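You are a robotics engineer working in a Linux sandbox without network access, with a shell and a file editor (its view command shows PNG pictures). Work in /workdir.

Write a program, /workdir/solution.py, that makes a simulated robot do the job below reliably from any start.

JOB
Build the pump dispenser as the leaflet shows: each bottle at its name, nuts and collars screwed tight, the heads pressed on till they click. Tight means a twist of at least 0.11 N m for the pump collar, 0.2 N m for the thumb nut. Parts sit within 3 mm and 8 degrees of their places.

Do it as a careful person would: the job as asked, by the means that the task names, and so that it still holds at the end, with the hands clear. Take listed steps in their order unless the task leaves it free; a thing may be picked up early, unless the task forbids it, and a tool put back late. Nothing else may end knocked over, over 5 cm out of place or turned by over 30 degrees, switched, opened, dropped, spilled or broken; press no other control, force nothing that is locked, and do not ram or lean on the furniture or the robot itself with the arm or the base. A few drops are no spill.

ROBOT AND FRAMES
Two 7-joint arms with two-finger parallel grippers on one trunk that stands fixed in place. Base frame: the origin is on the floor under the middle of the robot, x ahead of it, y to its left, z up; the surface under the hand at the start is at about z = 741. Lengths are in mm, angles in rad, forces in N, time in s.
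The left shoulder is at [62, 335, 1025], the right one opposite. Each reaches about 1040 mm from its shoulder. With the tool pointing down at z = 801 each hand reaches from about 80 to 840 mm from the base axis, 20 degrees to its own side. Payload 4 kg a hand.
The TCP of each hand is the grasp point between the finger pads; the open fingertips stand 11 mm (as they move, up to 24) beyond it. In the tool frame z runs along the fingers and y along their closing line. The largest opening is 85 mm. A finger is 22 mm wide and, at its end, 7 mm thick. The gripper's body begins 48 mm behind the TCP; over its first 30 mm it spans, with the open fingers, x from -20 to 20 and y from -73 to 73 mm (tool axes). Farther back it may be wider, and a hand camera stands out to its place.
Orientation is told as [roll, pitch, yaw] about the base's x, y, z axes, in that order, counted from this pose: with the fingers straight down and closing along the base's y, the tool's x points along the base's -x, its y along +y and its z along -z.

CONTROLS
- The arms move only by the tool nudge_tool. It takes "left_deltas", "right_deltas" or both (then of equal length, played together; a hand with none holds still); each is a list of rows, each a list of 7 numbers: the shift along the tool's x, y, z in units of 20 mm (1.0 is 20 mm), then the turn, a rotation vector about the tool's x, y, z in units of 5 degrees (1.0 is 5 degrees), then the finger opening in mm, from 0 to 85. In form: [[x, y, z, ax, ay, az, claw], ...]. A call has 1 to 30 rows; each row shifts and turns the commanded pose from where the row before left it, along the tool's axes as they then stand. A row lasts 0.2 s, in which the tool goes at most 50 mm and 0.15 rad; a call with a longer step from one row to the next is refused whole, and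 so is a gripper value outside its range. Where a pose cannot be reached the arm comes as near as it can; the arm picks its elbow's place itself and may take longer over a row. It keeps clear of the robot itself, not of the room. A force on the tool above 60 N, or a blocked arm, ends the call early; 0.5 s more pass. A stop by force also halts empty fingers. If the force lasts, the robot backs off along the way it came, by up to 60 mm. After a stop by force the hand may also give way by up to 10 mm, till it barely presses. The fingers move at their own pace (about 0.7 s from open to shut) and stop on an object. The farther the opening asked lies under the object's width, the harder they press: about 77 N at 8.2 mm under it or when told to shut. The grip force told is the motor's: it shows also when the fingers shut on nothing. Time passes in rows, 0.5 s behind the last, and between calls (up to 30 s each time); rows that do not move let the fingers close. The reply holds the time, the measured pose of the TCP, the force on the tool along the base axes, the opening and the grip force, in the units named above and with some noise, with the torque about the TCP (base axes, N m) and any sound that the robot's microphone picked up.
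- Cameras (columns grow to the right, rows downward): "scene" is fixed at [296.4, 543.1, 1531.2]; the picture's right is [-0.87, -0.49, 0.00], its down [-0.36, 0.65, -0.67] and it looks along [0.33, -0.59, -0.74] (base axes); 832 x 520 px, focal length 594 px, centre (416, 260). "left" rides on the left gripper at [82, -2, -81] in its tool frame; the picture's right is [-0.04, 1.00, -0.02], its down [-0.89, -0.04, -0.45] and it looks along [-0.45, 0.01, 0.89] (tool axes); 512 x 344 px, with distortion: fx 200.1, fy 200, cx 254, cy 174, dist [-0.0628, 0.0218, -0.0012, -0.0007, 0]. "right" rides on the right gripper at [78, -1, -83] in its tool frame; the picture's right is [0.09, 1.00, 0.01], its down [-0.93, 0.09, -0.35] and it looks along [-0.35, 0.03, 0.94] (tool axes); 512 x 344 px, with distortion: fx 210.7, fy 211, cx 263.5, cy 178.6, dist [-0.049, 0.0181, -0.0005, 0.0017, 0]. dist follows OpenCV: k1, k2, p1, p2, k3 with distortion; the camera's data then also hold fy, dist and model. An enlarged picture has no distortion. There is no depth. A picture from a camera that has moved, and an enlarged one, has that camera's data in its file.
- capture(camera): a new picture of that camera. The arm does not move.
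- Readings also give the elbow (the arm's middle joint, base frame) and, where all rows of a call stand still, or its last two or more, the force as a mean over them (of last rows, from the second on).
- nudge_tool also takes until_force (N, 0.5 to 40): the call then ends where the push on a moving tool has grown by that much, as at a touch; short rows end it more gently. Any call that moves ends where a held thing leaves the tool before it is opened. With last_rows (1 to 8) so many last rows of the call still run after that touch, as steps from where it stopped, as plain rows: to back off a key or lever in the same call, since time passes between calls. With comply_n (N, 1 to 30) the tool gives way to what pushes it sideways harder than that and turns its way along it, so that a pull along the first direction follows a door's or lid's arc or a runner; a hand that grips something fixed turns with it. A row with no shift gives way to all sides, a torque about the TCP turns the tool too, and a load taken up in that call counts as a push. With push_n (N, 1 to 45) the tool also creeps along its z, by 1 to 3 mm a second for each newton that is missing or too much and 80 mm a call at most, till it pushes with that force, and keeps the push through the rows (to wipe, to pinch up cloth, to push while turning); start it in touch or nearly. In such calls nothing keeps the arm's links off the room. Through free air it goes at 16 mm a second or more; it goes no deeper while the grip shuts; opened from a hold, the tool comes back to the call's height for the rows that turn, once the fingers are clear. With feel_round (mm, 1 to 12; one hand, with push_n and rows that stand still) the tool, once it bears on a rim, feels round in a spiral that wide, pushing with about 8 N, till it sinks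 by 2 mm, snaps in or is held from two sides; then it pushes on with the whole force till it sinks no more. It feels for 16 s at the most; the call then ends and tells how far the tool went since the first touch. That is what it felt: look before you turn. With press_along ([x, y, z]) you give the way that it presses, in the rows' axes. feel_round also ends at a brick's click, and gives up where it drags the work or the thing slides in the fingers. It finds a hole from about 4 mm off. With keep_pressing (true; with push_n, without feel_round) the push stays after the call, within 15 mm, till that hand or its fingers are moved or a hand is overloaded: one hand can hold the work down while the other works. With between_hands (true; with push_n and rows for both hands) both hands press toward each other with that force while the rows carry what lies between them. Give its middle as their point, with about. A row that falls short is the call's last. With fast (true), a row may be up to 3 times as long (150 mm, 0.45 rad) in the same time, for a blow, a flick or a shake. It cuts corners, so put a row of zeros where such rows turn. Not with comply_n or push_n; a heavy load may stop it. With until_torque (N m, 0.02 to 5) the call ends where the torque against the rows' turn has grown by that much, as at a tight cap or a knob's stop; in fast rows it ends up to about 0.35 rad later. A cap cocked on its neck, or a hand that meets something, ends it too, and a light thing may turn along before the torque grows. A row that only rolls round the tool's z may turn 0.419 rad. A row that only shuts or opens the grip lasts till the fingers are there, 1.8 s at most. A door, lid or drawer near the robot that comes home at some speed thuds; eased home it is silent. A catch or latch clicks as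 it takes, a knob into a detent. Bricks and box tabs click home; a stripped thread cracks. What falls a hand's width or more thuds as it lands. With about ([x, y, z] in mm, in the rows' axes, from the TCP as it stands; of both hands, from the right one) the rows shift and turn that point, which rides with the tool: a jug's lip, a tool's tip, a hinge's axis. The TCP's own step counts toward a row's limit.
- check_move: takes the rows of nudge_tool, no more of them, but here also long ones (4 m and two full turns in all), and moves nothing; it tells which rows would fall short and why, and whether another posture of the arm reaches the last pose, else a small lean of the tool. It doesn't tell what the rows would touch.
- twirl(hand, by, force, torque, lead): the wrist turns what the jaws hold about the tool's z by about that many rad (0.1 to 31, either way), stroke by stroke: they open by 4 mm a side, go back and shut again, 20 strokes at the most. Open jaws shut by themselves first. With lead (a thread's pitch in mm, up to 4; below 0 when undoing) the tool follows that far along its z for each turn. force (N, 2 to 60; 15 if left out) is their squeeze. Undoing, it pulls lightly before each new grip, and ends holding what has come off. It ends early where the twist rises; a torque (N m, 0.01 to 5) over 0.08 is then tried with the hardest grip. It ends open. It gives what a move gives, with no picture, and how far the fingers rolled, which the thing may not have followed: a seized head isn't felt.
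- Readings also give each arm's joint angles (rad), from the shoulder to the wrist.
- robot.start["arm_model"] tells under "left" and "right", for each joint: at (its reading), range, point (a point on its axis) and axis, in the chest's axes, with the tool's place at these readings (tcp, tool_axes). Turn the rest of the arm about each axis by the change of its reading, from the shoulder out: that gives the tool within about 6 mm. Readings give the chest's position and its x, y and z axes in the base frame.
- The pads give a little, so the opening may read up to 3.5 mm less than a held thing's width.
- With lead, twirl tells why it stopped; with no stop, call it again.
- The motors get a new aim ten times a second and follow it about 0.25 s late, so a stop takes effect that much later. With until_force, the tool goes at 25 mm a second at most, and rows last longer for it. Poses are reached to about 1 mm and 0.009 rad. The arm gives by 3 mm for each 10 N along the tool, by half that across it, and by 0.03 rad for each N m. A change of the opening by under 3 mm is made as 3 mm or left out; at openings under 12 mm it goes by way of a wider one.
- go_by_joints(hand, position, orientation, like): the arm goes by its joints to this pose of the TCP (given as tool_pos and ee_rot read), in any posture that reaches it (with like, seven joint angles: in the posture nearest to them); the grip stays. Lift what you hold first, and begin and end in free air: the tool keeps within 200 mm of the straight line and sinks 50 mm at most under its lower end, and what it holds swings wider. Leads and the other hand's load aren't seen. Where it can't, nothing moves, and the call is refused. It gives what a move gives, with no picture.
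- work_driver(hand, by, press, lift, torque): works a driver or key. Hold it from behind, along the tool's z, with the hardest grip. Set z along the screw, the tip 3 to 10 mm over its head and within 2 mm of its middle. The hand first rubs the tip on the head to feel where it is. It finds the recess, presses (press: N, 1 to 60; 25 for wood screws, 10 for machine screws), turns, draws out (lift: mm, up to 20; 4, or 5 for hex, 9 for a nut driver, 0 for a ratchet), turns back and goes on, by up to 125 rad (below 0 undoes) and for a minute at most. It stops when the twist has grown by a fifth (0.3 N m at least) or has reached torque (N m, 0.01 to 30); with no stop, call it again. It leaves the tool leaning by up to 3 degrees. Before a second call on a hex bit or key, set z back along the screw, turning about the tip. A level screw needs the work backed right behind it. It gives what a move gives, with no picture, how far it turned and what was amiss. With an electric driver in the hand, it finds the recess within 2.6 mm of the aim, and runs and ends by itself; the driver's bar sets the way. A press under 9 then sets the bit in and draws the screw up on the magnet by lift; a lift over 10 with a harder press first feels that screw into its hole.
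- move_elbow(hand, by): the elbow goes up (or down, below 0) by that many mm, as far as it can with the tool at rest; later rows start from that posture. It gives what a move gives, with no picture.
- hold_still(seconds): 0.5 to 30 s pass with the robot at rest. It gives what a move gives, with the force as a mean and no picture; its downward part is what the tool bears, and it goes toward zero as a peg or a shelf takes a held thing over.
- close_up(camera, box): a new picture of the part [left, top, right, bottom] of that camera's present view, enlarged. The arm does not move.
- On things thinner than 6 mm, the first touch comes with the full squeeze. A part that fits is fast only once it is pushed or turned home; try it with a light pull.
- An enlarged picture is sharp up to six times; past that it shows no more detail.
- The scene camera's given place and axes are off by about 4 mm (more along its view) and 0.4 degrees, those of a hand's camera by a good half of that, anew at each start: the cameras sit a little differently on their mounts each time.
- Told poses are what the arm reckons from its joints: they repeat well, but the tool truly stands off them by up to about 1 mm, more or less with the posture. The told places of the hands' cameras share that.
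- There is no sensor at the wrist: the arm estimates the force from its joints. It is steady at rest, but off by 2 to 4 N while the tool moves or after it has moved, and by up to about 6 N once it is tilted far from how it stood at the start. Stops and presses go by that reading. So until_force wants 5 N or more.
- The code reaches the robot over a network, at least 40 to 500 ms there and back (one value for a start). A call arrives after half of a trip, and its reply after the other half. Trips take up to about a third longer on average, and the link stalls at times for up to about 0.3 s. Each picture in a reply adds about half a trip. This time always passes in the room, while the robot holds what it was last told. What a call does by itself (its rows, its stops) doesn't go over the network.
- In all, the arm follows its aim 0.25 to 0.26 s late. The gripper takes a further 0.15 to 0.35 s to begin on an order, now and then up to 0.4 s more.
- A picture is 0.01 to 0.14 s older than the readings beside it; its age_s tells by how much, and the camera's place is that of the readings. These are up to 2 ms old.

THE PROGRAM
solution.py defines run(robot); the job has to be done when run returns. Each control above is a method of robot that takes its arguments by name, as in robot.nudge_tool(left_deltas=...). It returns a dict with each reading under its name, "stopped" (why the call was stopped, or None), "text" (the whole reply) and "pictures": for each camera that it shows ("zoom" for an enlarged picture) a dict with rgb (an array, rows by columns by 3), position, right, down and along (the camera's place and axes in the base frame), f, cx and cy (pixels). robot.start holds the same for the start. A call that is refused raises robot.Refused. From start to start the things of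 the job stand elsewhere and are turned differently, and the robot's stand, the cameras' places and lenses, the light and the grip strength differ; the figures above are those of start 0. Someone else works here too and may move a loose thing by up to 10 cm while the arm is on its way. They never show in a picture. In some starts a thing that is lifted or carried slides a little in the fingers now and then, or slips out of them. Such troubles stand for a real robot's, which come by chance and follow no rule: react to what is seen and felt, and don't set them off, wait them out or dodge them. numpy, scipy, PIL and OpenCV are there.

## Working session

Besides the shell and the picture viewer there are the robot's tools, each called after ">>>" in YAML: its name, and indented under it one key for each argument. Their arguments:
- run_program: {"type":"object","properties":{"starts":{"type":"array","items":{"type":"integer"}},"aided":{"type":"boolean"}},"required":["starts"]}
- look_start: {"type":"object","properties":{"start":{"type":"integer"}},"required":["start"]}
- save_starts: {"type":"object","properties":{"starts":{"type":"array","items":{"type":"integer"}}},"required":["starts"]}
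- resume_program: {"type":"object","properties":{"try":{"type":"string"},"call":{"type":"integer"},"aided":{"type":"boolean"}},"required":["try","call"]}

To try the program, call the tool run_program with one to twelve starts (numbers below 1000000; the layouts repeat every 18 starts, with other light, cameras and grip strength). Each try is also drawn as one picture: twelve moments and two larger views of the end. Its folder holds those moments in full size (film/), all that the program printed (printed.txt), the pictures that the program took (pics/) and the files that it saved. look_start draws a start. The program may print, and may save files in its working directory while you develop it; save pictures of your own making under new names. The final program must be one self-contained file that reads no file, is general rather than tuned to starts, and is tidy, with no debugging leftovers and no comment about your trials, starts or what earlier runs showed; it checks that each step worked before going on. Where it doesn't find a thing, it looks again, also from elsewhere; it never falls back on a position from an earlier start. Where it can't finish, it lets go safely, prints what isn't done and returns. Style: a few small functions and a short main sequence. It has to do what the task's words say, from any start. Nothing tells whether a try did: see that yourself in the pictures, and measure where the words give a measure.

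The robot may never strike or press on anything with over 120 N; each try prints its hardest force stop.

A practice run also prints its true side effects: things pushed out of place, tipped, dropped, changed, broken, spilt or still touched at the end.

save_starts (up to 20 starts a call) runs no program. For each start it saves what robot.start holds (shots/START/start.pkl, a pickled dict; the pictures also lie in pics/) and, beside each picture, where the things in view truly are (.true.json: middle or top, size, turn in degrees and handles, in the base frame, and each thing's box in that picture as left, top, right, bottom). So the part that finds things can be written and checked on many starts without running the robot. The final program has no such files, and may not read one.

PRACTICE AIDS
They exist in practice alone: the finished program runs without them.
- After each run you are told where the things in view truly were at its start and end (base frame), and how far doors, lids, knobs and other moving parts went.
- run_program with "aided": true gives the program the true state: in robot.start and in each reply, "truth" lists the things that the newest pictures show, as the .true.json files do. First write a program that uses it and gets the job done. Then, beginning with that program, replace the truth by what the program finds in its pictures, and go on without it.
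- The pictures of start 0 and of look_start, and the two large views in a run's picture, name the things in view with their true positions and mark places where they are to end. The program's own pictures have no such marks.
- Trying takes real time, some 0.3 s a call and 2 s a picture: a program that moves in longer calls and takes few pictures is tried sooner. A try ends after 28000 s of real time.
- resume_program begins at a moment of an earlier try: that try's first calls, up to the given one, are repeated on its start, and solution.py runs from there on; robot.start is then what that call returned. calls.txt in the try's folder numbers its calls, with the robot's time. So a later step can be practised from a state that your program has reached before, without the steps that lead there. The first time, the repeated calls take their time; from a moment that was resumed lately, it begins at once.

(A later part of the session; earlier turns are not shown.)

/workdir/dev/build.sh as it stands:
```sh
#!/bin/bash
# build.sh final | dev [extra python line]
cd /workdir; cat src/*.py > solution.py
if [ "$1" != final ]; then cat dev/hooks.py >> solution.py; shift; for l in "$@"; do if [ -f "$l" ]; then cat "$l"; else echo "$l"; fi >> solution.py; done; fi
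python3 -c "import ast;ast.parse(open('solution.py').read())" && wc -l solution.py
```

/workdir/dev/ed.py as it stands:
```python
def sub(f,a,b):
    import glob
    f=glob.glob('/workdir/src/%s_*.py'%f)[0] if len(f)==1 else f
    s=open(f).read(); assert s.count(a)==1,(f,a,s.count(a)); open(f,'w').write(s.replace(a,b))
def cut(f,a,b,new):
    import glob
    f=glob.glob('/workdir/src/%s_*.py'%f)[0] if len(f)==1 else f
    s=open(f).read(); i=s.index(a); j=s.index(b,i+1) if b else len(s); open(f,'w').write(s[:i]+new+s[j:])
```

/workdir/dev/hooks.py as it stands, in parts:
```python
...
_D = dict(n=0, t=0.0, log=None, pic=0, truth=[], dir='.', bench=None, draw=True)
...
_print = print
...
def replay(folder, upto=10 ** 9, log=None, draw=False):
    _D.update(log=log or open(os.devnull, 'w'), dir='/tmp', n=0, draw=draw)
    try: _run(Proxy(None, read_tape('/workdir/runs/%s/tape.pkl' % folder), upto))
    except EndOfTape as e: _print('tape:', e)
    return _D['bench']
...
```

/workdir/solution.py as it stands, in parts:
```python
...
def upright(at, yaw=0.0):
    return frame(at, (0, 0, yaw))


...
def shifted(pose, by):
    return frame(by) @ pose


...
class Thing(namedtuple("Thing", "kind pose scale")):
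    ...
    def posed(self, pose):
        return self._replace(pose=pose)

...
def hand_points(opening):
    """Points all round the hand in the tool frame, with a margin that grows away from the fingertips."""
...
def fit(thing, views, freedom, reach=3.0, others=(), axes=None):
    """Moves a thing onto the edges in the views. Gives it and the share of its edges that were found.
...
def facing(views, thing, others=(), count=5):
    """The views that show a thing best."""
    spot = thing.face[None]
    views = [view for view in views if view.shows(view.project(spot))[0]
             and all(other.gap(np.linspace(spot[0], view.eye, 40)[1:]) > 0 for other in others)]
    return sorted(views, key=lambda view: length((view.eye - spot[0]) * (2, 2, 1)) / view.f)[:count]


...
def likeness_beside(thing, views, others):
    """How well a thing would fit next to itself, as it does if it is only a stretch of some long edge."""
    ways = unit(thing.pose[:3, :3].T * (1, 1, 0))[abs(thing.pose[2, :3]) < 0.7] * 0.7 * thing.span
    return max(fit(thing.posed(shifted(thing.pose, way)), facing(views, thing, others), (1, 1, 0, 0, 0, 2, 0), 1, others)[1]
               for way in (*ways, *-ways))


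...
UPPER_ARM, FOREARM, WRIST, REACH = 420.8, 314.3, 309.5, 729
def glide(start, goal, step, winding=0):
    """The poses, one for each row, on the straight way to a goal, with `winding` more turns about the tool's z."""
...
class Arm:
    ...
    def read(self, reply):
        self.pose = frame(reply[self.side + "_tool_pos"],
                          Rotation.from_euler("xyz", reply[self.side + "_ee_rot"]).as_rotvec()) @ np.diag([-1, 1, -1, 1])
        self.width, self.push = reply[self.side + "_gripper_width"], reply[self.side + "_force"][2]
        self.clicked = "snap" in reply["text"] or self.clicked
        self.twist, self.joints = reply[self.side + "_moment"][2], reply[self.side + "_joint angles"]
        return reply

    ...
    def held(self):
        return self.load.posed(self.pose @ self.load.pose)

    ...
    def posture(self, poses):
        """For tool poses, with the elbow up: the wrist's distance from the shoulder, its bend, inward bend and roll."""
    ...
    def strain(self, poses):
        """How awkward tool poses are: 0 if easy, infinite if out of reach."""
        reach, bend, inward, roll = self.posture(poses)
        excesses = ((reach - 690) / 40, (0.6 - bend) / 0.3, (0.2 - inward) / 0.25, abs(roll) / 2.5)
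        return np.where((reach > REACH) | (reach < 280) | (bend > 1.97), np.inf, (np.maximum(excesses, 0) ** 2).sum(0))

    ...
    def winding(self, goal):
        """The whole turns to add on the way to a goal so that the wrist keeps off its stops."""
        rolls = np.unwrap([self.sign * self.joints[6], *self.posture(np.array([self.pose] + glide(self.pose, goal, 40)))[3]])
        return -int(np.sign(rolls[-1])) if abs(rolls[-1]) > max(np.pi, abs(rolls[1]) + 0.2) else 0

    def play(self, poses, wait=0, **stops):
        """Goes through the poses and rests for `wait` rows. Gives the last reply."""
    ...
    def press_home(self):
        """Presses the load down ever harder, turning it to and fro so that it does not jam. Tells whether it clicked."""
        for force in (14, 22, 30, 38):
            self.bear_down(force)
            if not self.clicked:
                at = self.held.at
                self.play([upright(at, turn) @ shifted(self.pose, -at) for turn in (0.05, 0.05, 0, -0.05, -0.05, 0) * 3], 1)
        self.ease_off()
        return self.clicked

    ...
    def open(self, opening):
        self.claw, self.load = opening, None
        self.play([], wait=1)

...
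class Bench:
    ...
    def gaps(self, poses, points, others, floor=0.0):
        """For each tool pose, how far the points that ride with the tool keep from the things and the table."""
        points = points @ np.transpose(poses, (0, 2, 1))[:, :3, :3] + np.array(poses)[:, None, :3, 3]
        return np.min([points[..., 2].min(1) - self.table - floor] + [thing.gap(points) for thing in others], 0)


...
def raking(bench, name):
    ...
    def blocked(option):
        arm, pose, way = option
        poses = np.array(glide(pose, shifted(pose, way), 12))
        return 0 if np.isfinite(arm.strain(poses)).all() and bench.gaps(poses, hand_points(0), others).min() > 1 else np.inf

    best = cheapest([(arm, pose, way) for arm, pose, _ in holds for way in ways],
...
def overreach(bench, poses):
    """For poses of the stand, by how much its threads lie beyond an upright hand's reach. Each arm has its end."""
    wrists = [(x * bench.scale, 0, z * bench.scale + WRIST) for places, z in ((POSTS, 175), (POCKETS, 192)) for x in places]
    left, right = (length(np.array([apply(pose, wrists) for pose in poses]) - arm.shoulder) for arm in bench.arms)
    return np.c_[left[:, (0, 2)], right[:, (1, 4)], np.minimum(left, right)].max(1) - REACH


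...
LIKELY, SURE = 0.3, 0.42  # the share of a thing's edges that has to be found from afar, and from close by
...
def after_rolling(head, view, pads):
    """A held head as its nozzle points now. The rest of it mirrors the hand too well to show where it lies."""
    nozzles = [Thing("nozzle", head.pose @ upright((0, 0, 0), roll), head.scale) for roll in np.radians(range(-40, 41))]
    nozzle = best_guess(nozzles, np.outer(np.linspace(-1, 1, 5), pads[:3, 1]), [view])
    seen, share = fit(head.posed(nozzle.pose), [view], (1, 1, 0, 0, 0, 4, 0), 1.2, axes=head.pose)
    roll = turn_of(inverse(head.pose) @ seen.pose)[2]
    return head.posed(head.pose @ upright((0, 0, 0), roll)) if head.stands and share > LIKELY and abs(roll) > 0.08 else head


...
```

```bash
cd /workdir && python3 - <<'E'
exec(open('dev/ed.py').read())
sub('e','''    return max(fit(thing.posed(shifted(thing.pose, way)), facing(views, thing, others), (1, 1, 0, 0, 0, 2, 0), 1, others)[1]
               for way in (*ways, *-ways))''','''    views = facing(views, thing, others)
    return max(fit(thing.posed(shifted(thing.pose, way)), views, (1, 1, 0, 0, 0, 2, 0), 1, others)[1]
               for way in (*ways, *-ways))''')
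sub('f','''        rolls = np.unwrap([self.sign * self.joints[6], *self.posture(np.array([self.pose] + glide(self.pose, goal, 40)))[3]])
''','''        poses = np.array([self.pose] + glide(self.pose, goal, 40))
        rolls = np.unwrap([self.sign * self.joints[6], *self.posture(poses)[3]])
''')
sub('f','''                at = self.held.at
                self.play([upright(at, turn) @ shifted(self.pose, -at) for turn in (0.05, 0.05, 0, -0.05, -0.05, 0) * 3], 1)
''','''                at, turns = self.held.at, (0.05, 0.05, 0, -0.05, -0.05, 0) * 3
                self.play([upright(at, turn) @ shifted(self.pose, -at) for turn in turns], wait=1)
''')
sub('g','''        return 0 if np.isfinite(arm.strain(poses)).all() and bench.gaps(poses, hand_points(0), others).min() > 1 else np.inf
''','''        free = np.isfinite(arm.strain(poses)).all() and bench.gaps(poses, hand_points(0), others).min() > 1
        return 0 if free else np.inf
''')
sub('g','''    wrists = [(x * bench.scale, 0, z * bench.scale + WRIST) for places, z in ((POSTS, 175), (POCKETS, 192)) for x in places]
''','''    wrists = [(x * bench.scale, 0, z * bench.scale + WRIST)
              for places, z in ((POSTS, 175), (POCKETS, 192)) for x in places]
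''')
sub('h','''    return head.posed(head.pose @ upright((0, 0, 0), roll)) if head.stands and share > LIKELY and abs(roll) > 0.08 else head
''','''    rolled = head.stands and share > LIKELY and abs(roll) > 0.08
    return head.posed(head.pose @ upright((0, 0, 0), roll)) if rolled else head
''')
E
dev/build.sh dev "MAX_TROUBLES=8"; cp solution.py /tmp/devsol.py; dev/build.sh final; time python3 -c "
exec(open('/tmp/devsol.py').read())
b=replay('043_start58'); _print(_D['n'])
"; rm -rf /tmp/src_044; cp -r src /tmp/src_044; md5sum solution.py
```

```text
1880 solution.py
1719 solution.py
Trouble: the nut 1 is not where it was
The dispenser is built.
603
fd3e4e7e002f9b5a4dd1d825b1b9f8ad  solution.py
real	1m39.263s
user	1m40.037s
sys	0m1.469s
```

>>> run_program:
  starts: [1000,1001,1002,1003,1004,1005,1006,1007,1008,1009,1010,1011]

```text
start 1000: the program ran to its end; ended at 1609 s after 545 calls; force stops 0; side effects: none; picture: runs/044_start1000/film.png
truly, at the start (base frame, mm): dispenser stand middle [721.0, -41.0, 797.0], turned -93.0 degrees; shampoo refill bottle middle [737.0, 167.0, 793.0], turned -72.0 degrees; dip tube pump middle [747.0, -260.0, 806.0], turned 174.0 degrees; conditioner refill bottle middle [649.0, 376.0, 793.0], turned -118.0 degrees; dip tube pump middle [745.0, -305.0, 806.0], turned -70.0 degrees; body wash refill bottle middle [803.0, 266.0, 793.0], turned -52.0 degrees; dip tube pump middle [743.0, -350.0, 806.0], turned 136.0 degrees; locking bar middle [459.0, 182.0, 747.0], turned 105.0 degrees; pump collar middle [670.0, -198.0, 746.0], turned -101.0 degrees; pump head middle [550.0, -77.0, 744.0], turned -110.0 degrees; pump collar middle [640.0, -257.0, 746.0], turned -101.0 degrees; pump head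 middle [552.0, -270.0, 744.0], turned -69.0 degrees; pump collar middle [682.0, -362.0, 746.0], turned -108.0 degrees; pump head middle [629.0, 181.0, 744.0], turned 79.0 degrees; thumb nut middle [627.0, -208.0, 743.0], turned -62.0 degrees; thumb nut middle [590.0, 290.0, 743.0], turned -103.0 degrees
truly, at the end (base frame, mm): dispenser stand middle [681.0, -35.0, 797.0], turned -95.0 degrees; shampoo refill bottle middle [686.0, 21.0, 806.0], turned -95.0 degrees; dip tube pump middle [686.0, 21.0, 829.0], turned -174.0 degrees; conditioner refill bottle middle [682.0, -35.0, 806.0], turned -96.0 degrees; dip tube pump middle [682.0, -35.0, 829.0], turned -47.0 degrees; body wash refill bottle middle [677.0, -91.0, 806.0], turned -96.0 degrees; dip tube pump middle [678.0, -90.0, 829.0], turned 138.0 degrees; locking bar middle [682.0, -35.0, 843.0], turned 85.0 degrees; pump collar middle [686.0, 21.0, 858.0], turned -107.0 degrees; pump head middle [671.0, -34.0, 888.0], turned -93.0 degrees; pump collar middle [682.0, -35.0, 858.0], turned -62.0 degrees; pump head middle [666.0, -89.0, 888.0], turned -95.0 degrees; pump collar middle [677.0, -91.0, 858.0], turned -69.0 degrees; pump head middle [675.0, 21.0, 888.0], turned -95.0 degrees; thumb nut middle [673.0, -143.0, 853.0], turned -9.0 degrees; thumb nut middle [690.0, 74.0, 853.0], turned -76.0 degrees
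The dispenser is built.

start 1001: the program ran to its end; ended at 1784 s after 632 calls; force stops 0; side effects: none; picture: runs/044_start1001/film.png
truly, at the start (base frame, mm): dispenser stand middle [700.0, 56.0, 804.0], turned -88.0 degrees; shampoo refill bottle middle [725.0, 357.0, 799.0], turned 120.0 degrees; dip tube pump middle [774.0, -195.0, 815.0], turned -27.0 degrees; conditioner refill bottle middle [634.0, 257.0, 799.0], turned 122.0 degrees; dip tube pump middle [776.0, -245.0, 815.0], turned 101.0 degrees; body wash refill bottle middle [730.0, 456.0, 799.0], turned -68.0 degrees; dip tube pump middle [779.0, -296.0, 815.0], turned 116.0 degrees; locking bar middle [480.0, 104.0, 751.0], turned -76.0 degrees; pump collar middle [654.0, -136.0, 747.0], turned -82.0 degrees; pump head middle [499.0, -141.0, 744.0], turned -46.0 degrees; pump collar middle [693.0, -216.0, 747.0], turned -58.0 degrees; pump head middle [655.0, 352.0, 744.0], turned -109.0 degrees; pump collar middle [685.0, -331.0, 747.0], turned -101.0 degrees; pump head middle [591.0, -156.0, 744.0], turned -76.0 degrees; thumb nut middle [571.0, 295.0, 743.0], turned -101.0 degrees; thumb nut middle [479.0, -245.0, 743.0], turned -103.0 degrees
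truly, at the end (base frame, mm): dispenser stand middle [689.0, 40.0, 804.0], turned -105.0 degrees; shampoo refill bottle middle [706.0, 101.0, 814.0], turned 75.0 degrees; dip tube pump middle [707.0, 101.0, 840.0], turned -7.0 degrees; conditioner refill bottle middle [688.0, 39.0, 814.0], turned 75.0 degrees; dip tube pump middle [688.0, 39.0, 840.0], turned 129.0 degrees; body wash refill bottle middle [672.0, -22.0, 814.0], turned -105.0 degrees; dip tube pump middle [672.0, -23.0, 840.0], turned 139.0 degrees; locking bar middle [690.0, 39.0, 856.0], turned -105.0 degrees; pump collar middle [706.0, 101.0, 872.0], turned -162.0 degrees; pump head middle [675.0, 42.0, 906.0], turned -105.0 degrees; pump collar middle [688.0, 39.0, 872.0], turned -79.0 degrees; pump head middle [694.0, 105.0, 906.0], turned -104.0 degrees; pump collar middle [672.0, -22.0, 872.0], turned -78.0 degrees; pump head middle [659.0, -19.0, 906.0], turned -106.0 degrees; thumb nut middle [721.0, 159.0, 867.0], turned -10.0 degrees; thumb nut middle [658.0, -79.0, 867.0], turned 3.0 degrees
The dispenser is built.

start 1002: the program ran to its end; ended at 2358 s after 746 calls; force stops 0; side effects: none; picture: runs/044_start1002/film.png
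truly, at the start (base frame, mm): dispenser stand middle [712.0, 81.0, 795.0], turned -101.0 degrees; shampoo refill bottle middle [595.0, 439.0, 790.0], turned -135.0 degrees; dip tube pump middle [852.0, -134.0, 804.0], turned -19.0 degrees; conditioner refill bottle middle [692.0, 411.0, 790.0], turned -96.0 degrees; dip tube pump middle [848.0, -181.0, 804.0], turned 128.0 degrees; body wash refill bottle middle [724.0, 267.0, 790.0], turned -43.0 degrees; dip tube pump middle [843.0, -228.0, 804.0], turned -163.0 degrees; locking bar middle [503.0, 249.0, 743.0], turned 59.0 degrees; pump collar middle [742.0, -224.0, 742.0], turned -96.0 degrees; pump head middle [731.0, -164.0, 739.0], turned 127.0 degrees; pump collar middle [568.0, -77.0, 742.0], turned -87.0 degrees; pump head middle [621.0, 240.0, 739.0], turned -80.0 degrees; pump collar middle [676.0, -203.0, 742.0], turned -88.0 degrees; pump head middle [453.0, -165.0, 739.0], turned -106.0 degrees; thumb nut middle [613.0, 299.0, 738.0], turned -63.0 degrees; thumb nut middle [468.0, -95.0, 738.0], turned -64.0 degrees
truly, at the end (base frame, mm): dispenser stand middle [678.0, 61.0, 795.0], turned -111.0 degrees; shampoo refill bottle middle [699.0, 116.0, 804.0], turned -111.0 degrees; dip tube pump middle [700.0, 116.0, 828.0], turned 14.0 degrees; conditioner refill bottle middle [678.0, 61.0, 804.0], turned -111.0 degrees; dip tube pump middle [679.0, 62.0, 828.0], turned 137.0 degrees; body wash refill bottle middle [657.0, 6.0, 804.0], turned -111.0 degrees; dip tube pump middle [657.0, 7.0, 828.0], turned -138.0 degrees; locking bar middle [678.0, 60.0, 842.0], turned 69.0 degrees; pump collar middle [657.0, 6.0, 858.0], turned 157.0 degrees; pump head middle [645.0, 11.0, 889.0], turned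 -111.0 degrees; pump collar middle [699.0, 116.0, 858.0], turned 152.0 degrees; pump head middle [689.0, 120.0, 891.0], turned -109.0 degrees; pump collar middle [678.0, 61.0, 858.0], turned 165.0 degrees; pump head middle [667.0, 66.0, 889.0], turned -110.0 degrees; thumb nut middle [718.0, 168.0, 853.0], turned -47.0 degrees; thumb nut middle [637.0, -46.0, 853.0], turned -45.0 degrees
Trouble: the head 1 does not go into its place
Trouble: the head 3 is not where it was
The dispenser is built.

start 1003: the program ran to its end; ended at 1711 s after 600 calls; force stops 0; side effects: none; picture: runs/044_start1003/film.png
truly, at the start (base frame, mm): dispenser stand middle [695.0, 36.0, 809.0], turned -103.0 degrees; shampoo refill bottle middle [662.0, 299.0, 804.0], turned -80.0 degrees; dip tube pump middle [827.0, -238.0, 818.0], turned -127.0 degrees; conditioner refill bottle middle [727.0, 363.0, 804.0], turned -67.0 degrees; dip tube pump middle [800.0, -275.0, 818.0], turned 69.0 degrees; body wash refill bottle middle [636.0, 427.0, 804.0], turned -124.0 degrees; dip tube pump middle [772.0, -312.0, 818.0], turned 85.0 degrees; locking bar middle [479.0, 155.0, 763.0], turned 94.0 degrees; pump collar middle [571.0, -108.0, 757.0], turned -64.0 degrees; pump head middle [479.0, -97.0, 754.0], turned -75.0 degrees; pump collar middle [632.0, -133.0, 757.0], turned -119.0 degrees; pump head middle [673.0, -170.0, 754.0], turned -59.0 degrees; pump collar middle [648.0, -284.0, 757.0], turned -127.0 degrees; pump head middle [581.0, -336.0, 754.0], turned -85.0 degrees; thumb nut middle [615.0, 193.0, 754.0], turned -102.0 degrees; thumb nut middle [554.0, 181.0, 754.0], turned -83.0 degrees
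truly, at the end (base frame, mm): dispenser stand middle [684.0, 46.0, 809.0], turned -106.0 degrees; shampoo refill bottle middle [700.0, 101.0, 818.0], turned -107.0 degrees; dip tube pump middle [701.0, 102.0, 841.0], turned -113.0 degrees; conditioner refill bottle middle [684.0, 46.0, 818.0], turned -108.0 degrees; dip tube pump middle [684.0, 47.0, 841.0], turned 90.0 degrees; body wash refill bottle middle [668.0, -9.0, 818.0], turned -108.0 degrees; locking bar middle [684.0, 46.0, 855.0], turned 73.0 degrees; pump collar middle [700.0, 101.0, 870.0], turned -40.0 degrees; pump head middle [690.0, 105.0, 901.0], turned -107.0 degrees; pump collar middle [684.0, 46.0, 870.0], turned -111.0 degrees; pump head middle [673.0, 50.0, 901.0], turned -107.0 degrees; pump collar middle [668.0, -9.0, 870.0], turned -90.0 degrees; pump head middle [657.0, -5.0, 901.0], turned -107.0 degrees; thumb nut middle [715.0, 153.0, 866.0], turned -135.0 degrees; thumb nut middle [652.0, -61.0, 866.0], turned -112.0 degrees; bar rest middle [462.0, 158.0, 753.0], turned -82.0 degrees
Trouble: the head is no longer held
The dispenser is built.

start 1004: the program ran to its end; ended at 1726 s after 666 calls; force stops 0; side effects: none; picture: runs/044_start1004/film.png
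truly, at the start (base frame, mm): dispenser stand middle [738.0, -151.0, 793.0], turned -102.0 degrees; shampoo refill bottle middle [788.0, 33.0, 788.0], turned -79.0 degrees; dip tube pump middle [780.0, -434.0, 802.0], turned -149.0 degrees; conditioner refill bottle middle [834.0, 139.0, 788.0], turned -91.0 degrees; dip tube pump middle [749.0, -467.0, 802.0], turned -121.0 degrees; body wash refill bottle middle [709.0, 240.0, 788.0], turned -112.0 degrees; dip tube pump middle [718.0, -499.0, 802.0], turned -35.0 degrees; locking bar middle [557.0, 123.0, 748.0], turned -96.0 degrees; pump collar middle [696.0, 170.0, 742.0], turned -123.0 degrees; pump head middle [609.0, -162.0, 740.0], turned -101.0 degrees; pump collar middle [630.0, -373.0, 742.0], turned -95.0 degrees; pump head middle [598.0, -215.0, 740.0], turned -100.0 degrees; pump collar middle [665.0, -463.0, 742.0], turned -84.0 degrees; pump head middle [683.0, -341.0, 740.0], turned -81.0 degrees; thumb nut middle [703.0, 90.0, 739.0], turned -112.0 degrees; thumb nut middle [613.0, -466.0, 739.0], turned -101.0 degrees
truly, at the end (base frame, mm): dispenser stand middle [646.0, -114.0, 793.0], turned -96.0 degrees; shampoo refill bottle middle [652.0, -58.0, 802.0], turned -96.0 degrees; conditioner refill bottle middle [646.0, -114.0, 802.0], turned -96.0 degrees; dip tube pump middle [646.0, -114.0, 825.0], turned -101.0 degrees; body wash refill bottle middle [640.0, -170.0, 802.0], turned -96.0 degrees; locking bar middle [646.0, -114.0, 839.0], turned -96.0 degrees; pump collar middle [652.0, -58.0, 853.0], turned -47.0 degrees; pump head middle [640.0, -57.0, 883.0], turned -92.0 degrees; pump collar middle [646.0, -114.0, 853.0], turned 26.0 degrees; pump head middle [635.0, -113.0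, 884.0], turned -96.0 degrees; pump collar middle [640.0, -170.0, 853.0], turned 67.0 degrees; pump head middle [628.0, -169.0, 883.0], turned -97.0 degrees; thumb nut middle [657.0, -5.0, 849.0], turned -55.0 degrees; thumb nut middle [635.0, -222.0, 849.0], turned 13.0 degrees; pump rack middle [749.0, -467.0, 784.0], turned -134.0 degrees
The dispenser is built.

start 1005: the program ran to its end; ended at 1723 s after 628 calls; force stops 0; side effects: none; picture: runs/044_start1005/film.png
truly, at the start (base frame, mm): dispenser stand middle [716.0, -114.0, 799.0], turned -123.0 degrees; shampoo refill bottle middle [838.0, 254.0, 795.0], turned -137.0 degrees; dip tube pump middle [752.0, -370.0, 808.0], turned 170.0 degrees; conditioner refill bottle middle [831.0, 55.0, 795.0], turned -85.0 degrees; dip tube pump middle [748.0, -414.0, 808.0], turned 28.0 degrees; body wash refill bottle middle [738.0, 237.0, 795.0], turned -73.0 degrees; dip tube pump middle [744.0, -458.0, 808.0], turned 99.0 degrees; locking bar middle [504.0, 84.0, 755.0], turned -130.0 degrees; pump collar middle [543.0, -165.0, 749.0], turned -107.0 degrees; pump head middle [556.0, -286.0, 747.0], turned -126.0 degrees; pump collar middle [692.0, 54.0, 749.0], turned -97.0 degrees; pump head middle [752.0, -297.0, 747.0], turned -169.0 degrees; pump collar middle [694.0, -317.0, 749.0], turned -94.0 degrees; pump head middle [654.0, -442.0, 747.0], turned -120.0 degrees; thumb nut middle [469.0, -272.0, 746.0], turned -152.0 degrees; thumb nut middle [713.0, 125.0, 746.0], turned -143.0 degrees
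truly, at the end (base frame, mm): dispenser stand middle [635.0, -101.0, 799.0], turned -101.0 degrees; shampoo refill bottle middle [645.0, -46.0, 808.0], turned -101.0 degrees; dip tube pump middle [645.0, -46.0, 830.0], turned -161.0 degrees; conditioner refill bottle middle [636.0, -102.0, 808.0], turned -101.0 degrees; dip tube pump middle [636.0, -102.0, 830.0], turned 63.0 degrees; body wash refill bottle middle [626.0, -156.0, 808.0], turned -100.0 degrees; dip tube pump middle [626.0, -155.0, 830.0], turned 128.0 degrees; locking bar middle [635.0, -102.0, 844.0], turned -100.0 degrees; pump collar middle [636.0, -102.0, 859.0], turned -123.0 degrees; pump head middle [633.0, -43.0, 888.0], turned -101.0 degrees; pump collar middle [645.0, -46.0, 859.0], turned -54.0 degrees; pump head middle [625.0, -101.0, 888.0], turned -97.0 degrees; pump collar middle [626.0, -156.0, 859.0], turned -82.0 degrees; pump head middle [615.0, -153.0, 888.0], turned -101.0 degrees; thumb nut middle [616.0, -207.0, 854.0], turned -160.0 degrees; thumb nut middle [655.0, 4.0, 854.0], turned -143.0 degrees
Trouble: the left hand does not get to where it should
Trouble: the stand is not where it was
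The dispenser is built.

start 1006: the program ran to its end; ended at 1907 s after 653 calls; force stops 0; side effects: none; picture: runs/044_start1006/film.png
truly, at the start (base frame, mm): dispenser stand middle [715.0, -82.0, 807.0], turned -110.0 degrees; shampoo refill bottle middle [769.0, 311.0, 803.0], turned -85.0 degrees; dip tube pump middle [751.0, -307.0, 818.0], turned 88.0 degrees; conditioner refill bottle middle [796.0, 179.0, 803.0], turned -116.0 degrees; dip tube pump middle [737.0, -356.0, 818.0], turned 69.0 degrees; body wash refill bottle middle [760.0, 113.0, 803.0], turned -98.0 degrees; dip tube pump middle [723.0, -404.0, 818.0], turned 118.0 degrees; locking bar middle [617.0, 194.0, 756.0], turned 106.0 degrees; pump collar middle [571.0, -191.0, 751.0], turned -100.0 degrees; pump head middle [719.0, 236.0, 748.0], turned -115.0 degrees; pump collar middle [675.0, -301.0, 751.0], turned -88.0 degrees; pump head middle [453.0, -235.0, 748.0], turned -90.0 degrees; pump collar middle [647.0, -397.0, 751.0], turned -105.0 degrees; pump head middle [476.0, -372.0, 748.0], turned -103.0 degrees; thumb nut middle [696.0, 164.0, 747.0], turned -104.0 degrees; thumb nut middle [505.0, -195.0, 747.0], turned -90.0 degrees
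truly, at the end (base frame, mm): dispenser stand middle [634.0, -112.0, 807.0], turned -87.0 degrees; shampoo refill bottle middle [631.0, -49.0, 817.0], turned -88.0 degrees; dip tube pump middle [631.0, -48.0, 843.0], turned 98.0 degrees; conditioner refill bottle middle [635.0, -112.0, 817.0], turned -87.0 degrees; dip tube pump middle [635.0, -113.0, 843.0], turned 83.0 degrees; body wash refill bottle middle [638.0, -174.0, 817.0], turned -87.0 degrees; locking bar middle [634.0, -112.0, 858.0], turned 92.0 degrees; pump collar middle [631.0, -49.0, 875.0], turned -135.0 degrees; pump head middle [619.0, -48.0, 908.0], turned -88.0 degrees; pump collar middle [635.0, -112.0, 875.0], turned -63.0 degrees; pump head middle [622.0, -113.0, 908.0], turned -87.0 degrees; pump collar middle [638.0, -174.0, 875.0], turned -93.0 degrees; pump head middle [625.0, -174.0, 908.0], turned -85.0 degrees; thumb nut middle [629.0, 9.0, 870.0], turned -119.0 degrees; thumb nut middle [640.0, -233.0, 870.0], turned -120.0 degrees; pump rack middle [737.0, -356.0, 797.0], turned -106.0 degrees
Trouble: the head is no longer held
The dispenser is built.

start 1007: the program ran to its end; ended at 1645 s after 622 calls; force stops 0; side effects: none; picture: runs/044_start1007/film.png
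truly, at the start (base frame, mm): dispenser stand middle [690.0, 100.0, 809.0], turned -69.0 degrees; shampoo refill bottle middle [714.0, 287.0, 805.0], turned -62.0 degrees; dip tube pump middle [868.0, -95.0, 818.0], turned 118.0 degrees; conditioner refill bottle middle [699.0, 370.0, 805.0], turned 90.0 degrees; dip tube pump middle [867.0, -140.0, 818.0], turned -118.0 degrees; body wash refill bottle middle [589.0, 476.0, 805.0], turned 65.0 degrees; dip tube pump middle [866.0, -185.0, 818.0], turned 137.0 degrees; locking bar middle [510.0, 179.0, 765.0], turned -71.0 degrees; pump collar middle [523.0, 329.0, 759.0], turned -74.0 degrees; pump head middle [640.0, -152.0, 756.0], turned -61.0 degrees; pump collar middle [584.0, -86.0, 759.0], turned -84.0 degrees; pump head middle [628.0, 341.0, 756.0], turned -53.0 degrees; pump collar middle [704.0, -160.0, 759.0], turned -72.0 degrees; pump head middle [715.0, -96.0, 756.0], turned 115.0 degrees; thumb nut middle [578.0, -267.0, 755.0], turned -67.0 degrees; thumb nut middle [543.0, -23.0, 755.0], turned -116.0 degrees
truly, at the end (base frame, mm): dispenser stand middle [671.0, 75.0, 809.0], turned -98.0 degrees; shampoo refill bottle middle [680.0, 130.0, 818.0], turned -98.0 degrees; dip tube pump middle [680.0, 130.0, 841.0], turned 151.0 degrees; conditioner refill bottle middle [672.0, 74.0, 818.0], turned 82.0 degrees; dip tube pump middle [672.0, 74.0, 841.0], turned -89.0 degrees; body wash refill bottle middle [663.0, 19.0, 818.0], turned 82.0 degrees; dip tube pump middle [662.0, 19.0, 841.0], turned 120.0 degrees; locking bar middle [671.0, 75.0, 854.0], turned -98.0 degrees; pump collar middle [680.0, 130.0, 869.0], turned 130.0 degrees; pump head middle [651.0, 21.0, 899.0], turned -100.0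 degrees; pump collar middle [672.0, 74.0, 869.0], turned 134.0 degrees; pump head middle [669.0, 131.0, 900.0], turned -95.0 degrees; pump collar middle [663.0, 19.0, 869.0], turned 162.0 degrees; pump head middle [661.0, 76.0, 899.0], turned -98.0 degrees; thumb nut middle [656.0, -32.0, 865.0], turned -79.0 degrees; thumb nut middle [687.0, 182.0, 865.0], turned -124.0 degrees
The dispenser is built.

start 1008: the program ran to its end; ended at 1863 s after 642 calls; force stops 0; side effects: none; picture: runs/044_start1008/film.png
truly, at the start (base frame, mm): dispenser stand middle [711.0, -32.0, 808.0], turned -106.0 degrees; shampoo refill bottle middle [660.0, 350.0, 803.0], turned -121.0 degrees; dip tube pump middle [787.0, -313.0, 818.0], turned -95.0 degrees; conditioner refill bottle middle [782.0, 160.0, 803.0], turned -114.0 degrees; dip tube pump middle [769.0, -359.0, 818.0], turned -54.0 degrees; body wash refill bottle middle [714.0, 253.0, 803.0], turned -79.0 degrees; dip tube pump middle [751.0, -405.0, 818.0], turned 135.0 degrees; locking bar middle [566.0, 177.0, 756.0], turned 87.0 degrees; pump collar middle [713.0, 161.0, 752.0], turned -94.0 degrees; pump head middle [665.0, -248.0, 749.0], turned -147.0 degrees; pump collar middle [494.0, -212.0, 752.0], turned -114.0 degrees; pump head middle [586.0, -272.0, 749.0], turned -64.0 degrees; pump collar middle [666.0, -389.0, 752.0], turned -101.0 degrees; pump head middle [633.0, 207.0, 749.0], turned 74.0 degrees; thumb nut middle [769.0, -239.0, 748.0], turned -106.0 degrees; thumb nut middle [515.0, -122.0, 748.0], turned -97.0 degrees
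truly, at the end (base frame, mm): dispenser stand middle [685.0, -37.0, 808.0], turned -100.0 degrees; shampoo refill bottle middle [696.0, 24.0, 818.0], turned -100.0 degrees; dip tube pump middle [695.0, 23.0, 843.0], turned -74.0 degrees; conditioner refill bottle middle [685.0, -38.0, 818.0], turned -101.0 degrees; dip tube pump middle [685.0, -38.0, 843.0], turned -9.0 degrees; body wash refill bottle middle [674.0, -99.0, 818.0], turned -100.0 degrees; dip tube pump middle [674.0, -100.0, 843.0], turned 165.0 degrees; locking bar middle [685.0, -38.0, 858.0], turned 80.0 degrees; pump collar middle [696.0, 24.0, 874.0], turned -70.0 degrees; pump head middle [673.0, -36.0, 908.0], turned -100.0 degrees; pump collar middle [685.0, -38.0, 874.0], turned -121.0 degrees; pump head middle [662.0, -98.0, 908.0], turned -100.0 degrees; pump collar middle [674.0, -99.0, 874.0], turned -107.0 degrees; pump head middle [683.0, 24.0, 908.0], turned -98.0 degrees; thumb nut middle [664.0, -156.0, 870.0], turned 150.0 degrees; thumb nut middle [706.0, 81.0, 870.0], turned 152.0 degrees
Trouble: the head 2 still points aside
The dispenser is built.

start 1009: the program ran to its end; ended at 1605 s after 608 calls; force stops 0; side effects: none; picture: runs/044_start1009/film.png
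truly, at the start (base frame, mm): dispenser stand middle [718.0, -43.0, 805.0], turned -66.0 degrees; shampoo refill bottle middle [825.0, 160.0, 800.0], turned -111.0 degrees; dip tube pump middle [781.0, -298.0, 814.0], turned -130.0 degrees; conditioner refill bottle middle [645.0, 352.0, 800.0], turned -95.0 degrees; dip tube pump middle [769.0, -341.0, 814.0], turned -50.0 degrees; body wash refill bottle middle [748.0, 266.0, 800.0], turned -84.0 degrees; dip tube pump middle [756.0, -384.0, 814.0], turned 11.0 degrees; locking bar middle [545.0, 163.0, 757.0], turned -151.0 degrees; pump collar middle [685.0, -232.0, 755.0], turned -75.0 degrees; pump head middle [474.0, -209.0, 752.0], turned -126.0 degrees; pump collar middle [629.0, -305.0, 755.0], turned -91.0 degrees; pump head middle [711.0, 175.0, 752.0], turned -108.0 degrees; pump collar middle [612.0, -198.0, 755.0], turned -100.0 degrees; pump head middle [562.0, -424.0, 752.0], turned -63.0 degrees; thumb nut middle [665.0, -396.0, 751.0], turned -45.0 degrees; thumb nut middle [685.0, 140.0, 751.0], turned -87.0 degrees
truly, at the end (base frame, mm): dispenser stand middle [694.0, -49.0, 805.0], turned -70.0 degrees; shampoo refill bottle middle [675.0, 4.0, 813.0], turned -70.0 degrees; dip tube pump middle [675.0, 5.0, 836.0], turned -81.0 degrees; conditioner refill bottle middle [695.0, -49.0, 813.0], turned -70.0 degrees; dip tube pump middle [695.0, -49.0, 836.0], turned -30.0 degrees; body wash refill bottle middle [713.0, -102.0, 813.0], turned -70.0 degrees; dip tube pump middle [713.0, -102.0, 836.0], turned 49.0 degrees; locking bar middle [694.0, -48.0, 850.0], turned -70.0 degrees; pump collar middle [695.0, -49.0, 864.0], turned 59.0 degrees; pump head middle [685.0, -53.0, 894.0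], turned -69.0 degrees; pump collar middle [713.0, -102.0, 864.0], turned 60.0 degrees; pump head middle [664.0, 1.0, 894.0], turned -70.0 degrees; pump collar middle [675.0, 4.0, 864.0], turned 52.0 degrees; pump head middle [702.0, -106.0, 894.0], turned -70.0 degrees; thumb nut middle [731.0, -150.0, 860.0], turned -179.0 degrees; thumb nut middle [657.0, 52.0, 860.0], turned 47.0 degrees
The dispenser is built.

start 1010: the program ran to its end; ended at 1762 s after 594 calls; force stops 0; side effects: none; picture: runs/044_start1010/film.png
truly, at the start (base frame, mm): dispenser stand middle [691.0, -90.0, 808.0], turned -105.0 degrees; shampoo refill bottle middle [750.0, 105.0, 803.0], turned -88.0 degrees; dip tube pump middle [700.0, -338.0, 818.0], turned 133.0 degrees; conditioner refill bottle middle [755.0, 307.0, 803.0], turned -93.0 degrees; dip tube pump middle [713.0, -388.0, 818.0], turned -58.0 degrees; body wash refill bottle middle [769.0, 174.0, 803.0], turned -84.0 degrees; dip tube pump middle [726.0, -438.0, 818.0], turned 37.0 degrees; locking bar middle [572.0, 134.0, 750.0], turned -140.0 degrees; pump collar middle [554.0, -208.0, 750.0], turned -127.0 degrees; pump head middle [563.0, -274.0, 747.0], turned -115.0 degrees; pump collar middle [619.0, -337.0, 750.0], turned -95.0 degrees; pump head middle [458.0, -363.0, 747.0], turned -122.0 degrees; pump collar middle [643.0, -477.0, 750.0], turned -78.0 degrees; pump head middle [685.0, 93.0, 747.0], turned -54.0 degrees; thumb nut middle [539.0, -336.0, 746.0], turned -102.0 degrees; thumb nut middle [719.0, 166.0, 746.0], turned -74.0 degrees
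truly, at the end (base frame, mm): dispenser stand middle [659.0, -89.0, 808.0], turned -96.0 degrees; shampoo refill bottle middle [665.0, -25.0, 818.0], turned -96.0 degrees; conditioner refill bottle middle [659.0, -89.0, 818.0], turned -96.0 degrees; dip tube pump middle [660.0, -90.0, 844.0], turned -32.0 degrees; body wash refill bottle middle [652.0, -153.0, 818.0], turned -96.0 degrees; dip tube pump middle [651.0, -154.0, 844.0], turned 51.0 degrees; locking bar middle [658.0, -89.0, 860.0], turned -96.0 degrees; pump collar middle [665.0, -25.0, 876.0], turned -67.0 degrees; pump head middle [647.0, -89.0, 911.0], turned -94.0 degrees; pump collar middle [659.0, -89.0, 876.0], turned 25.0 degrees; pump head middle [638.0, -153.0, 911.0], turned -96.0 degrees; pump collar middle [652.0, -153.0, 876.0], turned 12.0 degrees; pump head middle [651.0, -24.0, 911.0], turned -95.0 degrees; thumb nut middle [646.0, -212.0, 871.0], turned 148.0 degrees; thumb nut middle [671.0, 34.0, 871.0], turned 152.0 degrees; pump rack middle [713.0, -388.0, 797.0], turned -76.0 degrees
The dispenser is built.

start 1011: the program ran to its end; ended at 2949 s after 888 calls; force stops 0; side effects: none; picture: runs/044_start1011/film.png
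truly, at the start (base frame, mm): dispenser stand middle [720.0, -82.0, 804.0], turned -100.0 degrees; shampoo refill bottle middle [647.0, 239.0, 799.0], turned -68.0 degrees; dip tube pump middle [765.0, -317.0, 815.0], turned 87.0 degrees; conditioner refill bottle middle [741.0, 176.0, 799.0], turned 75.0 degrees; dip tube pump middle [766.0, -368.0, 815.0], turned 14.0 degrees; body wash refill bottle middle [816.0, 130.0, 799.0], turned 91.0 degrees; dip tube pump middle [767.0, -419.0, 815.0], turned -177.0 degrees; locking bar middle [532.0, 168.0, 751.0], turned -90.0 degrees; pump collar middle [680.0, 124.0, 747.0], turned -61.0 degrees; pump head middle [520.0, -368.0, 744.0], turned -100.0 degrees; pump collar middle [680.0, -275.0, 747.0], turned -107.0 degrees; pump head middle [519.0, -314.0, 744.0], turned -72.0 degrees; pump collar middle [675.0, -406.0, 747.0], turned -95.0 degrees; pump head middle [642.0, 37.0, 744.0], turned 88.0 degrees; thumb nut middle [486.0, -113.0, 743.0], turned -84.0 degrees; thumb nut middle [581.0, -201.0, 743.0], turned -87.0 degrees
truly, at the end (base frame, mm): dispenser stand middle [672.0, -57.0, 804.0], turned -82.0 degrees; shampoo refill bottle middle [663.0, 5.0, 814.0], turned -83.0 degrees; dip tube pump middle [664.0, 5.0, 840.0], turned 122.0 degrees; conditioner refill bottle middle [672.0, -57.0, 814.0], turned 97.0 degrees; dip tube pump middle [672.0, -58.0, 840.0], turned 37.0 degrees; body wash refill bottle middle [681.0, -120.0, 814.0], turned 97.0 degrees; dip tube pump middle [681.0, -120.0, 840.0], turned -148.0 degrees; locking bar middle [673.0, -58.0, 856.0], turned -82.0 degrees; pump collar middle [663.0, 5.0, 872.0], turned 141.0 degrees; pump head middle [520.0, -368.0, 744.0], turned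 -100.0 degrees; pump collar middle [672.0, -57.0, 872.0], turned 79.0 degrees; pump head middle [519.0, -314.0, 744.0], turned -72.0 degrees; pump collar middle [681.0, -120.0, 872.0], turned 141.0 degrees; pump head middle [308.0, -132.0, 745.0], turned 19.0 degrees; thumb nut middle [655.0, 64.0, 867.0], turned -154.0 degrees; thumb nut middle [689.0, -179.0, 867.0], turned -146.0 degrees
Trouble: the head is no longer held
Trouble: not to be seen: head 1
Trouble: not to be seen: head 1
Trouble: not to be seen: head 1
Trouble: the head 1 is not where it was
Trouble: the head 1 is not where it was
Trouble: the head 1 lay where no hand could take it
Not done: head 1, head 2, head 3
```

```bash
cd /workdir; ls runs/044_start1011 | head; ls runs/044_start1011/pics | wc -l; sed -n '1,3p' runs/044_start1011/calls.txt | cut -c1-300; for s in 1003 1006 1011 1002; do echo == $s; grep -n -i -E "left the tool|thud|snap|pop" runs/044_start$s/calls.txt | cut -c1-220; done
```

```text
calls.txt
film
film.png
pics
printed.txt
solution.py
508
1 5.2 s nudge_tool
2 7.8 s go_by_joints
3 13.3 s nudge_tool
== 1003
== 1006
== 1011
== 1002
```

```bash
cd /workdir && awk '{print $4}' runs/044_start1011/calls.txt | sort | uniq -c; awk 'NF>4' runs/044_start1011/calls.txt | head -5; for s in 1011 1002 1003 1006; do echo == $s; awk '{c=substr($4,1,2); if($4=="nudge_tool")c="."; if($4=="close_up")c="Z"; if($4=="capture")c="c"; if($4=="twirl")c="T"; if(NR%50==0) printf "[%d]",NR; printf "%s",c} END{print ""}' runs/044_start$s/calls.txt | cut -c400-; done; ls runs/044_start1011/pics | sed -n '150,200p' | grep png | tr '\n' ' '
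```

```text
    126 capture
    125 close_up
      3 go_by_joints
    625 nudge_tool
      9 twirl
== 1011
...........Z....T..................Z[400]Z..Z.........ZZZ...............Z....T.............[450].....ZZ..Z.........ZZZ...............Z..T.........[500].........ZZ..Z............c.c.c.c.c.c.c.c.c..c.c.c[550].c.c.c.c.c.c.Z.Z.Z.Z.Z.Z.Z..Z.Z.c.c.c.c.c.c.c.c.c.[600].c.c.c.c.c.c.c.c.c.Z.Z.Z.Z.Z.Z.Z.Z..Z.c.c.c.c.c.c.[650]c.c.c..c.c.c.c.c.c.c.c.c.Z.Z..Z..Z.Z.Z.Z.Z.Z..c.c.[700]c.c.c.c.c.c.c..c.c.c.c.c.c.c.c.c.Z.Z..Z..Z.Z..Z..Z[750].Z.Z.Z...c.c.c.c.c.c.c.c.c..c..c.c.c.c.c.c.c.c.Z.Z[800].Z.Z..Z.Z..Z.Z..Z..Z...c.c.c.c.c.c.c.c.c..c..c..c.[850]c.c.c.c.c.c.Z.Z..go.Z..Z.Z.Z.Z.Z.Z......
== 1002
............Z....T.T.............ZZ.[400].Z.........ZZZ...............Z...T.T..............[450].ZZ..Z.........ZZZ...................Z...T.T......[500].......ZZ..Z.......ZZZ..........................Z.[550].....c.c.c.c.c.c.c.c.c..c.c.c.c.c.c.c.c.c..Z.Z.Z.Z[600].......ZZZ........................Z.Z.......ZZZ...[650]...............Z..Z...c.c.c.c.c.c.c.c.c..c.c.c.c.c[700].c.c.c.c.Z.Z.Z.Z.......ZZZ.................Z...
== 1003
....ZZ..Z.........ZZZ...............[400]....Z...T.T............ZZ..Z.......ZZZ............[450].Z...T.T............ZZ..Z............c.c.c.c.c.c.c[500].c.c..c.c.c.c.c.c.c.c.c.Z.Z.Z..Z..........ZZZ.....[550]...Z..Z.........ZZZ........Z.Z.......ZZZ.......Z..[600].
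== 1006
ZZZ.............Z....T.T............[400].....ZZ..Z.........ZZZ....................Z..T.T..[450]..............ZZ..Z.........ZZZ..................Z[500]....T.T...............ZZ..Z...........c.c.c.c.c.c.[550]c.c.c..c.c.c.c.c.c.c.c.c..Z.Z.Z.Z.......ZZZ.......[600].Z..Z.......ZZZ............Z.Z........ZZZ.........[650].Z..
446_zoom.png 449_zoom.png 459_zoom.png 460_zoom.png 461_zoom.png 478_zoom.png 503_zoom.png 504_zoom.png 507_zoom.png 517_zoom.png 518_zoom.png 519_zoom.png 536_zoom.png 559_zoom.png 560_zoom.png 563_zoom.png 576_left.png 578_left.png 580_left.png 582_left.png 584_left.png 586_left.png 588_left.png 591_left.png 593_left.png 596_right.png 
```

View /workdir/runs/044_start1011/film.png

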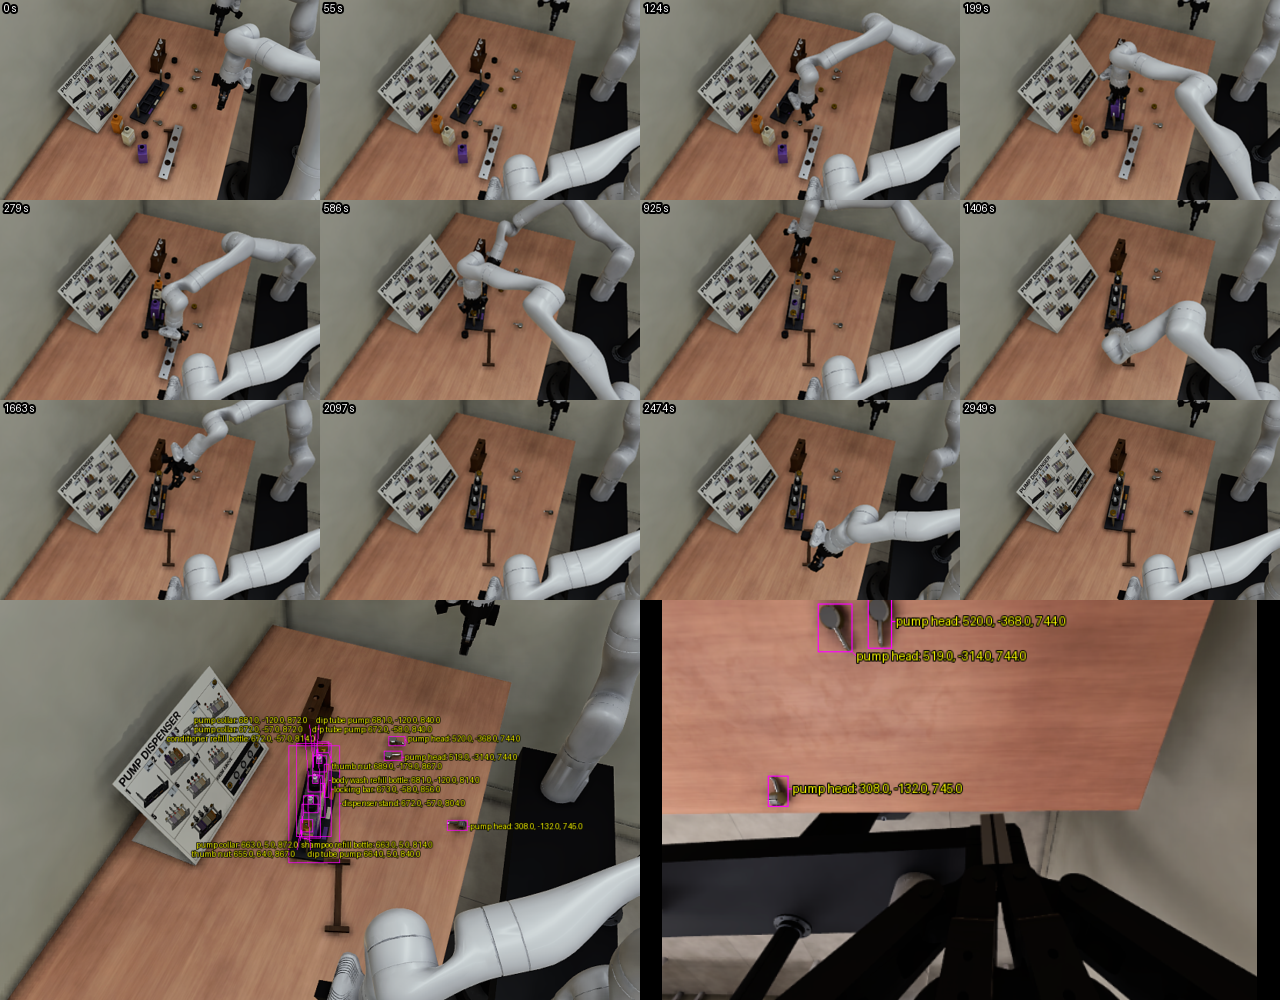

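```bash
cd /workdir && cat dev/mont.py; ls runs/044_start1002/pics/*zoom.png | tail -32 | xargs -n1 basename | tr '\n' ' '; python3 dev/mont.py /tmp/a.png 6 0.5 $(ls runs/044_start1002/pics/*zoom.png | tail -30); python3 dev/mont.py /tmp/b.png 6 0.5 $(ls runs/044_start1011/pics/*.png | awk -F/ '{split($4,a,"_"); if (a[1]>=559 && a[1]<=640) print}' | head -30)
```

```text
import sys
from PIL import Image, ImageDraw
def mont(fs,out,cols,scale=1,crop=None):
    ims=[Image.open(f).convert('RGB') for f in fs]
    if crop: ims=[i.crop((i.width//2-crop[0]//2,i.height//2-crop[1]//2,i.width//2+crop[0]//2,i.height//2+crop[1]//2)) for i in ims]
    w=int(max(i.width for i in ims)*scale); h=int(max(i.height for i in ims)*scale)
    M=Image.new('RGB',(w*cols,h*((len(ims)+cols-1)//cols)))
    for k,i in enumerate(ims):
        i=i.resize((int(i.width*scale),int(i.height*scale)),Image.LANCZOS)
        ImageDraw.Draw(i).text((3,3),fs[k].split('/')[-1][:-4],fill=(255,255,0))
        M.paste(i,((k%cols)*w,(k//cols)*h))
    M.save(out)
if __name__=='__main__':
    mont(sys.argv[4:],sys.argv[1],int(sys.argv[2]),float(sys.argv[3]))
515_zoom.png 516_zoom.png 536_zoom.png 557_zoom.png 558_zoom.png 561_zoom.png 569_zoom.png 570_zoom.png 572_zoom.png 599_zoom.png 646_zoom.png 648_zoom.png 650_zoom.png 652_zoom.png 660_zoom.png 661_zoom.png 662_zoom.png 688_zoom.png 690_zoom.png 698_zoom.png 699_zoom.png 700_zoom.png 719_zoom.png 723_zoom.png 765_zoom.png 767_zoom.png 769_zoom.png 771_zoom.png 779_zoom.png 780_zoom.png 781_zoom.png 799_zoom.png 
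```

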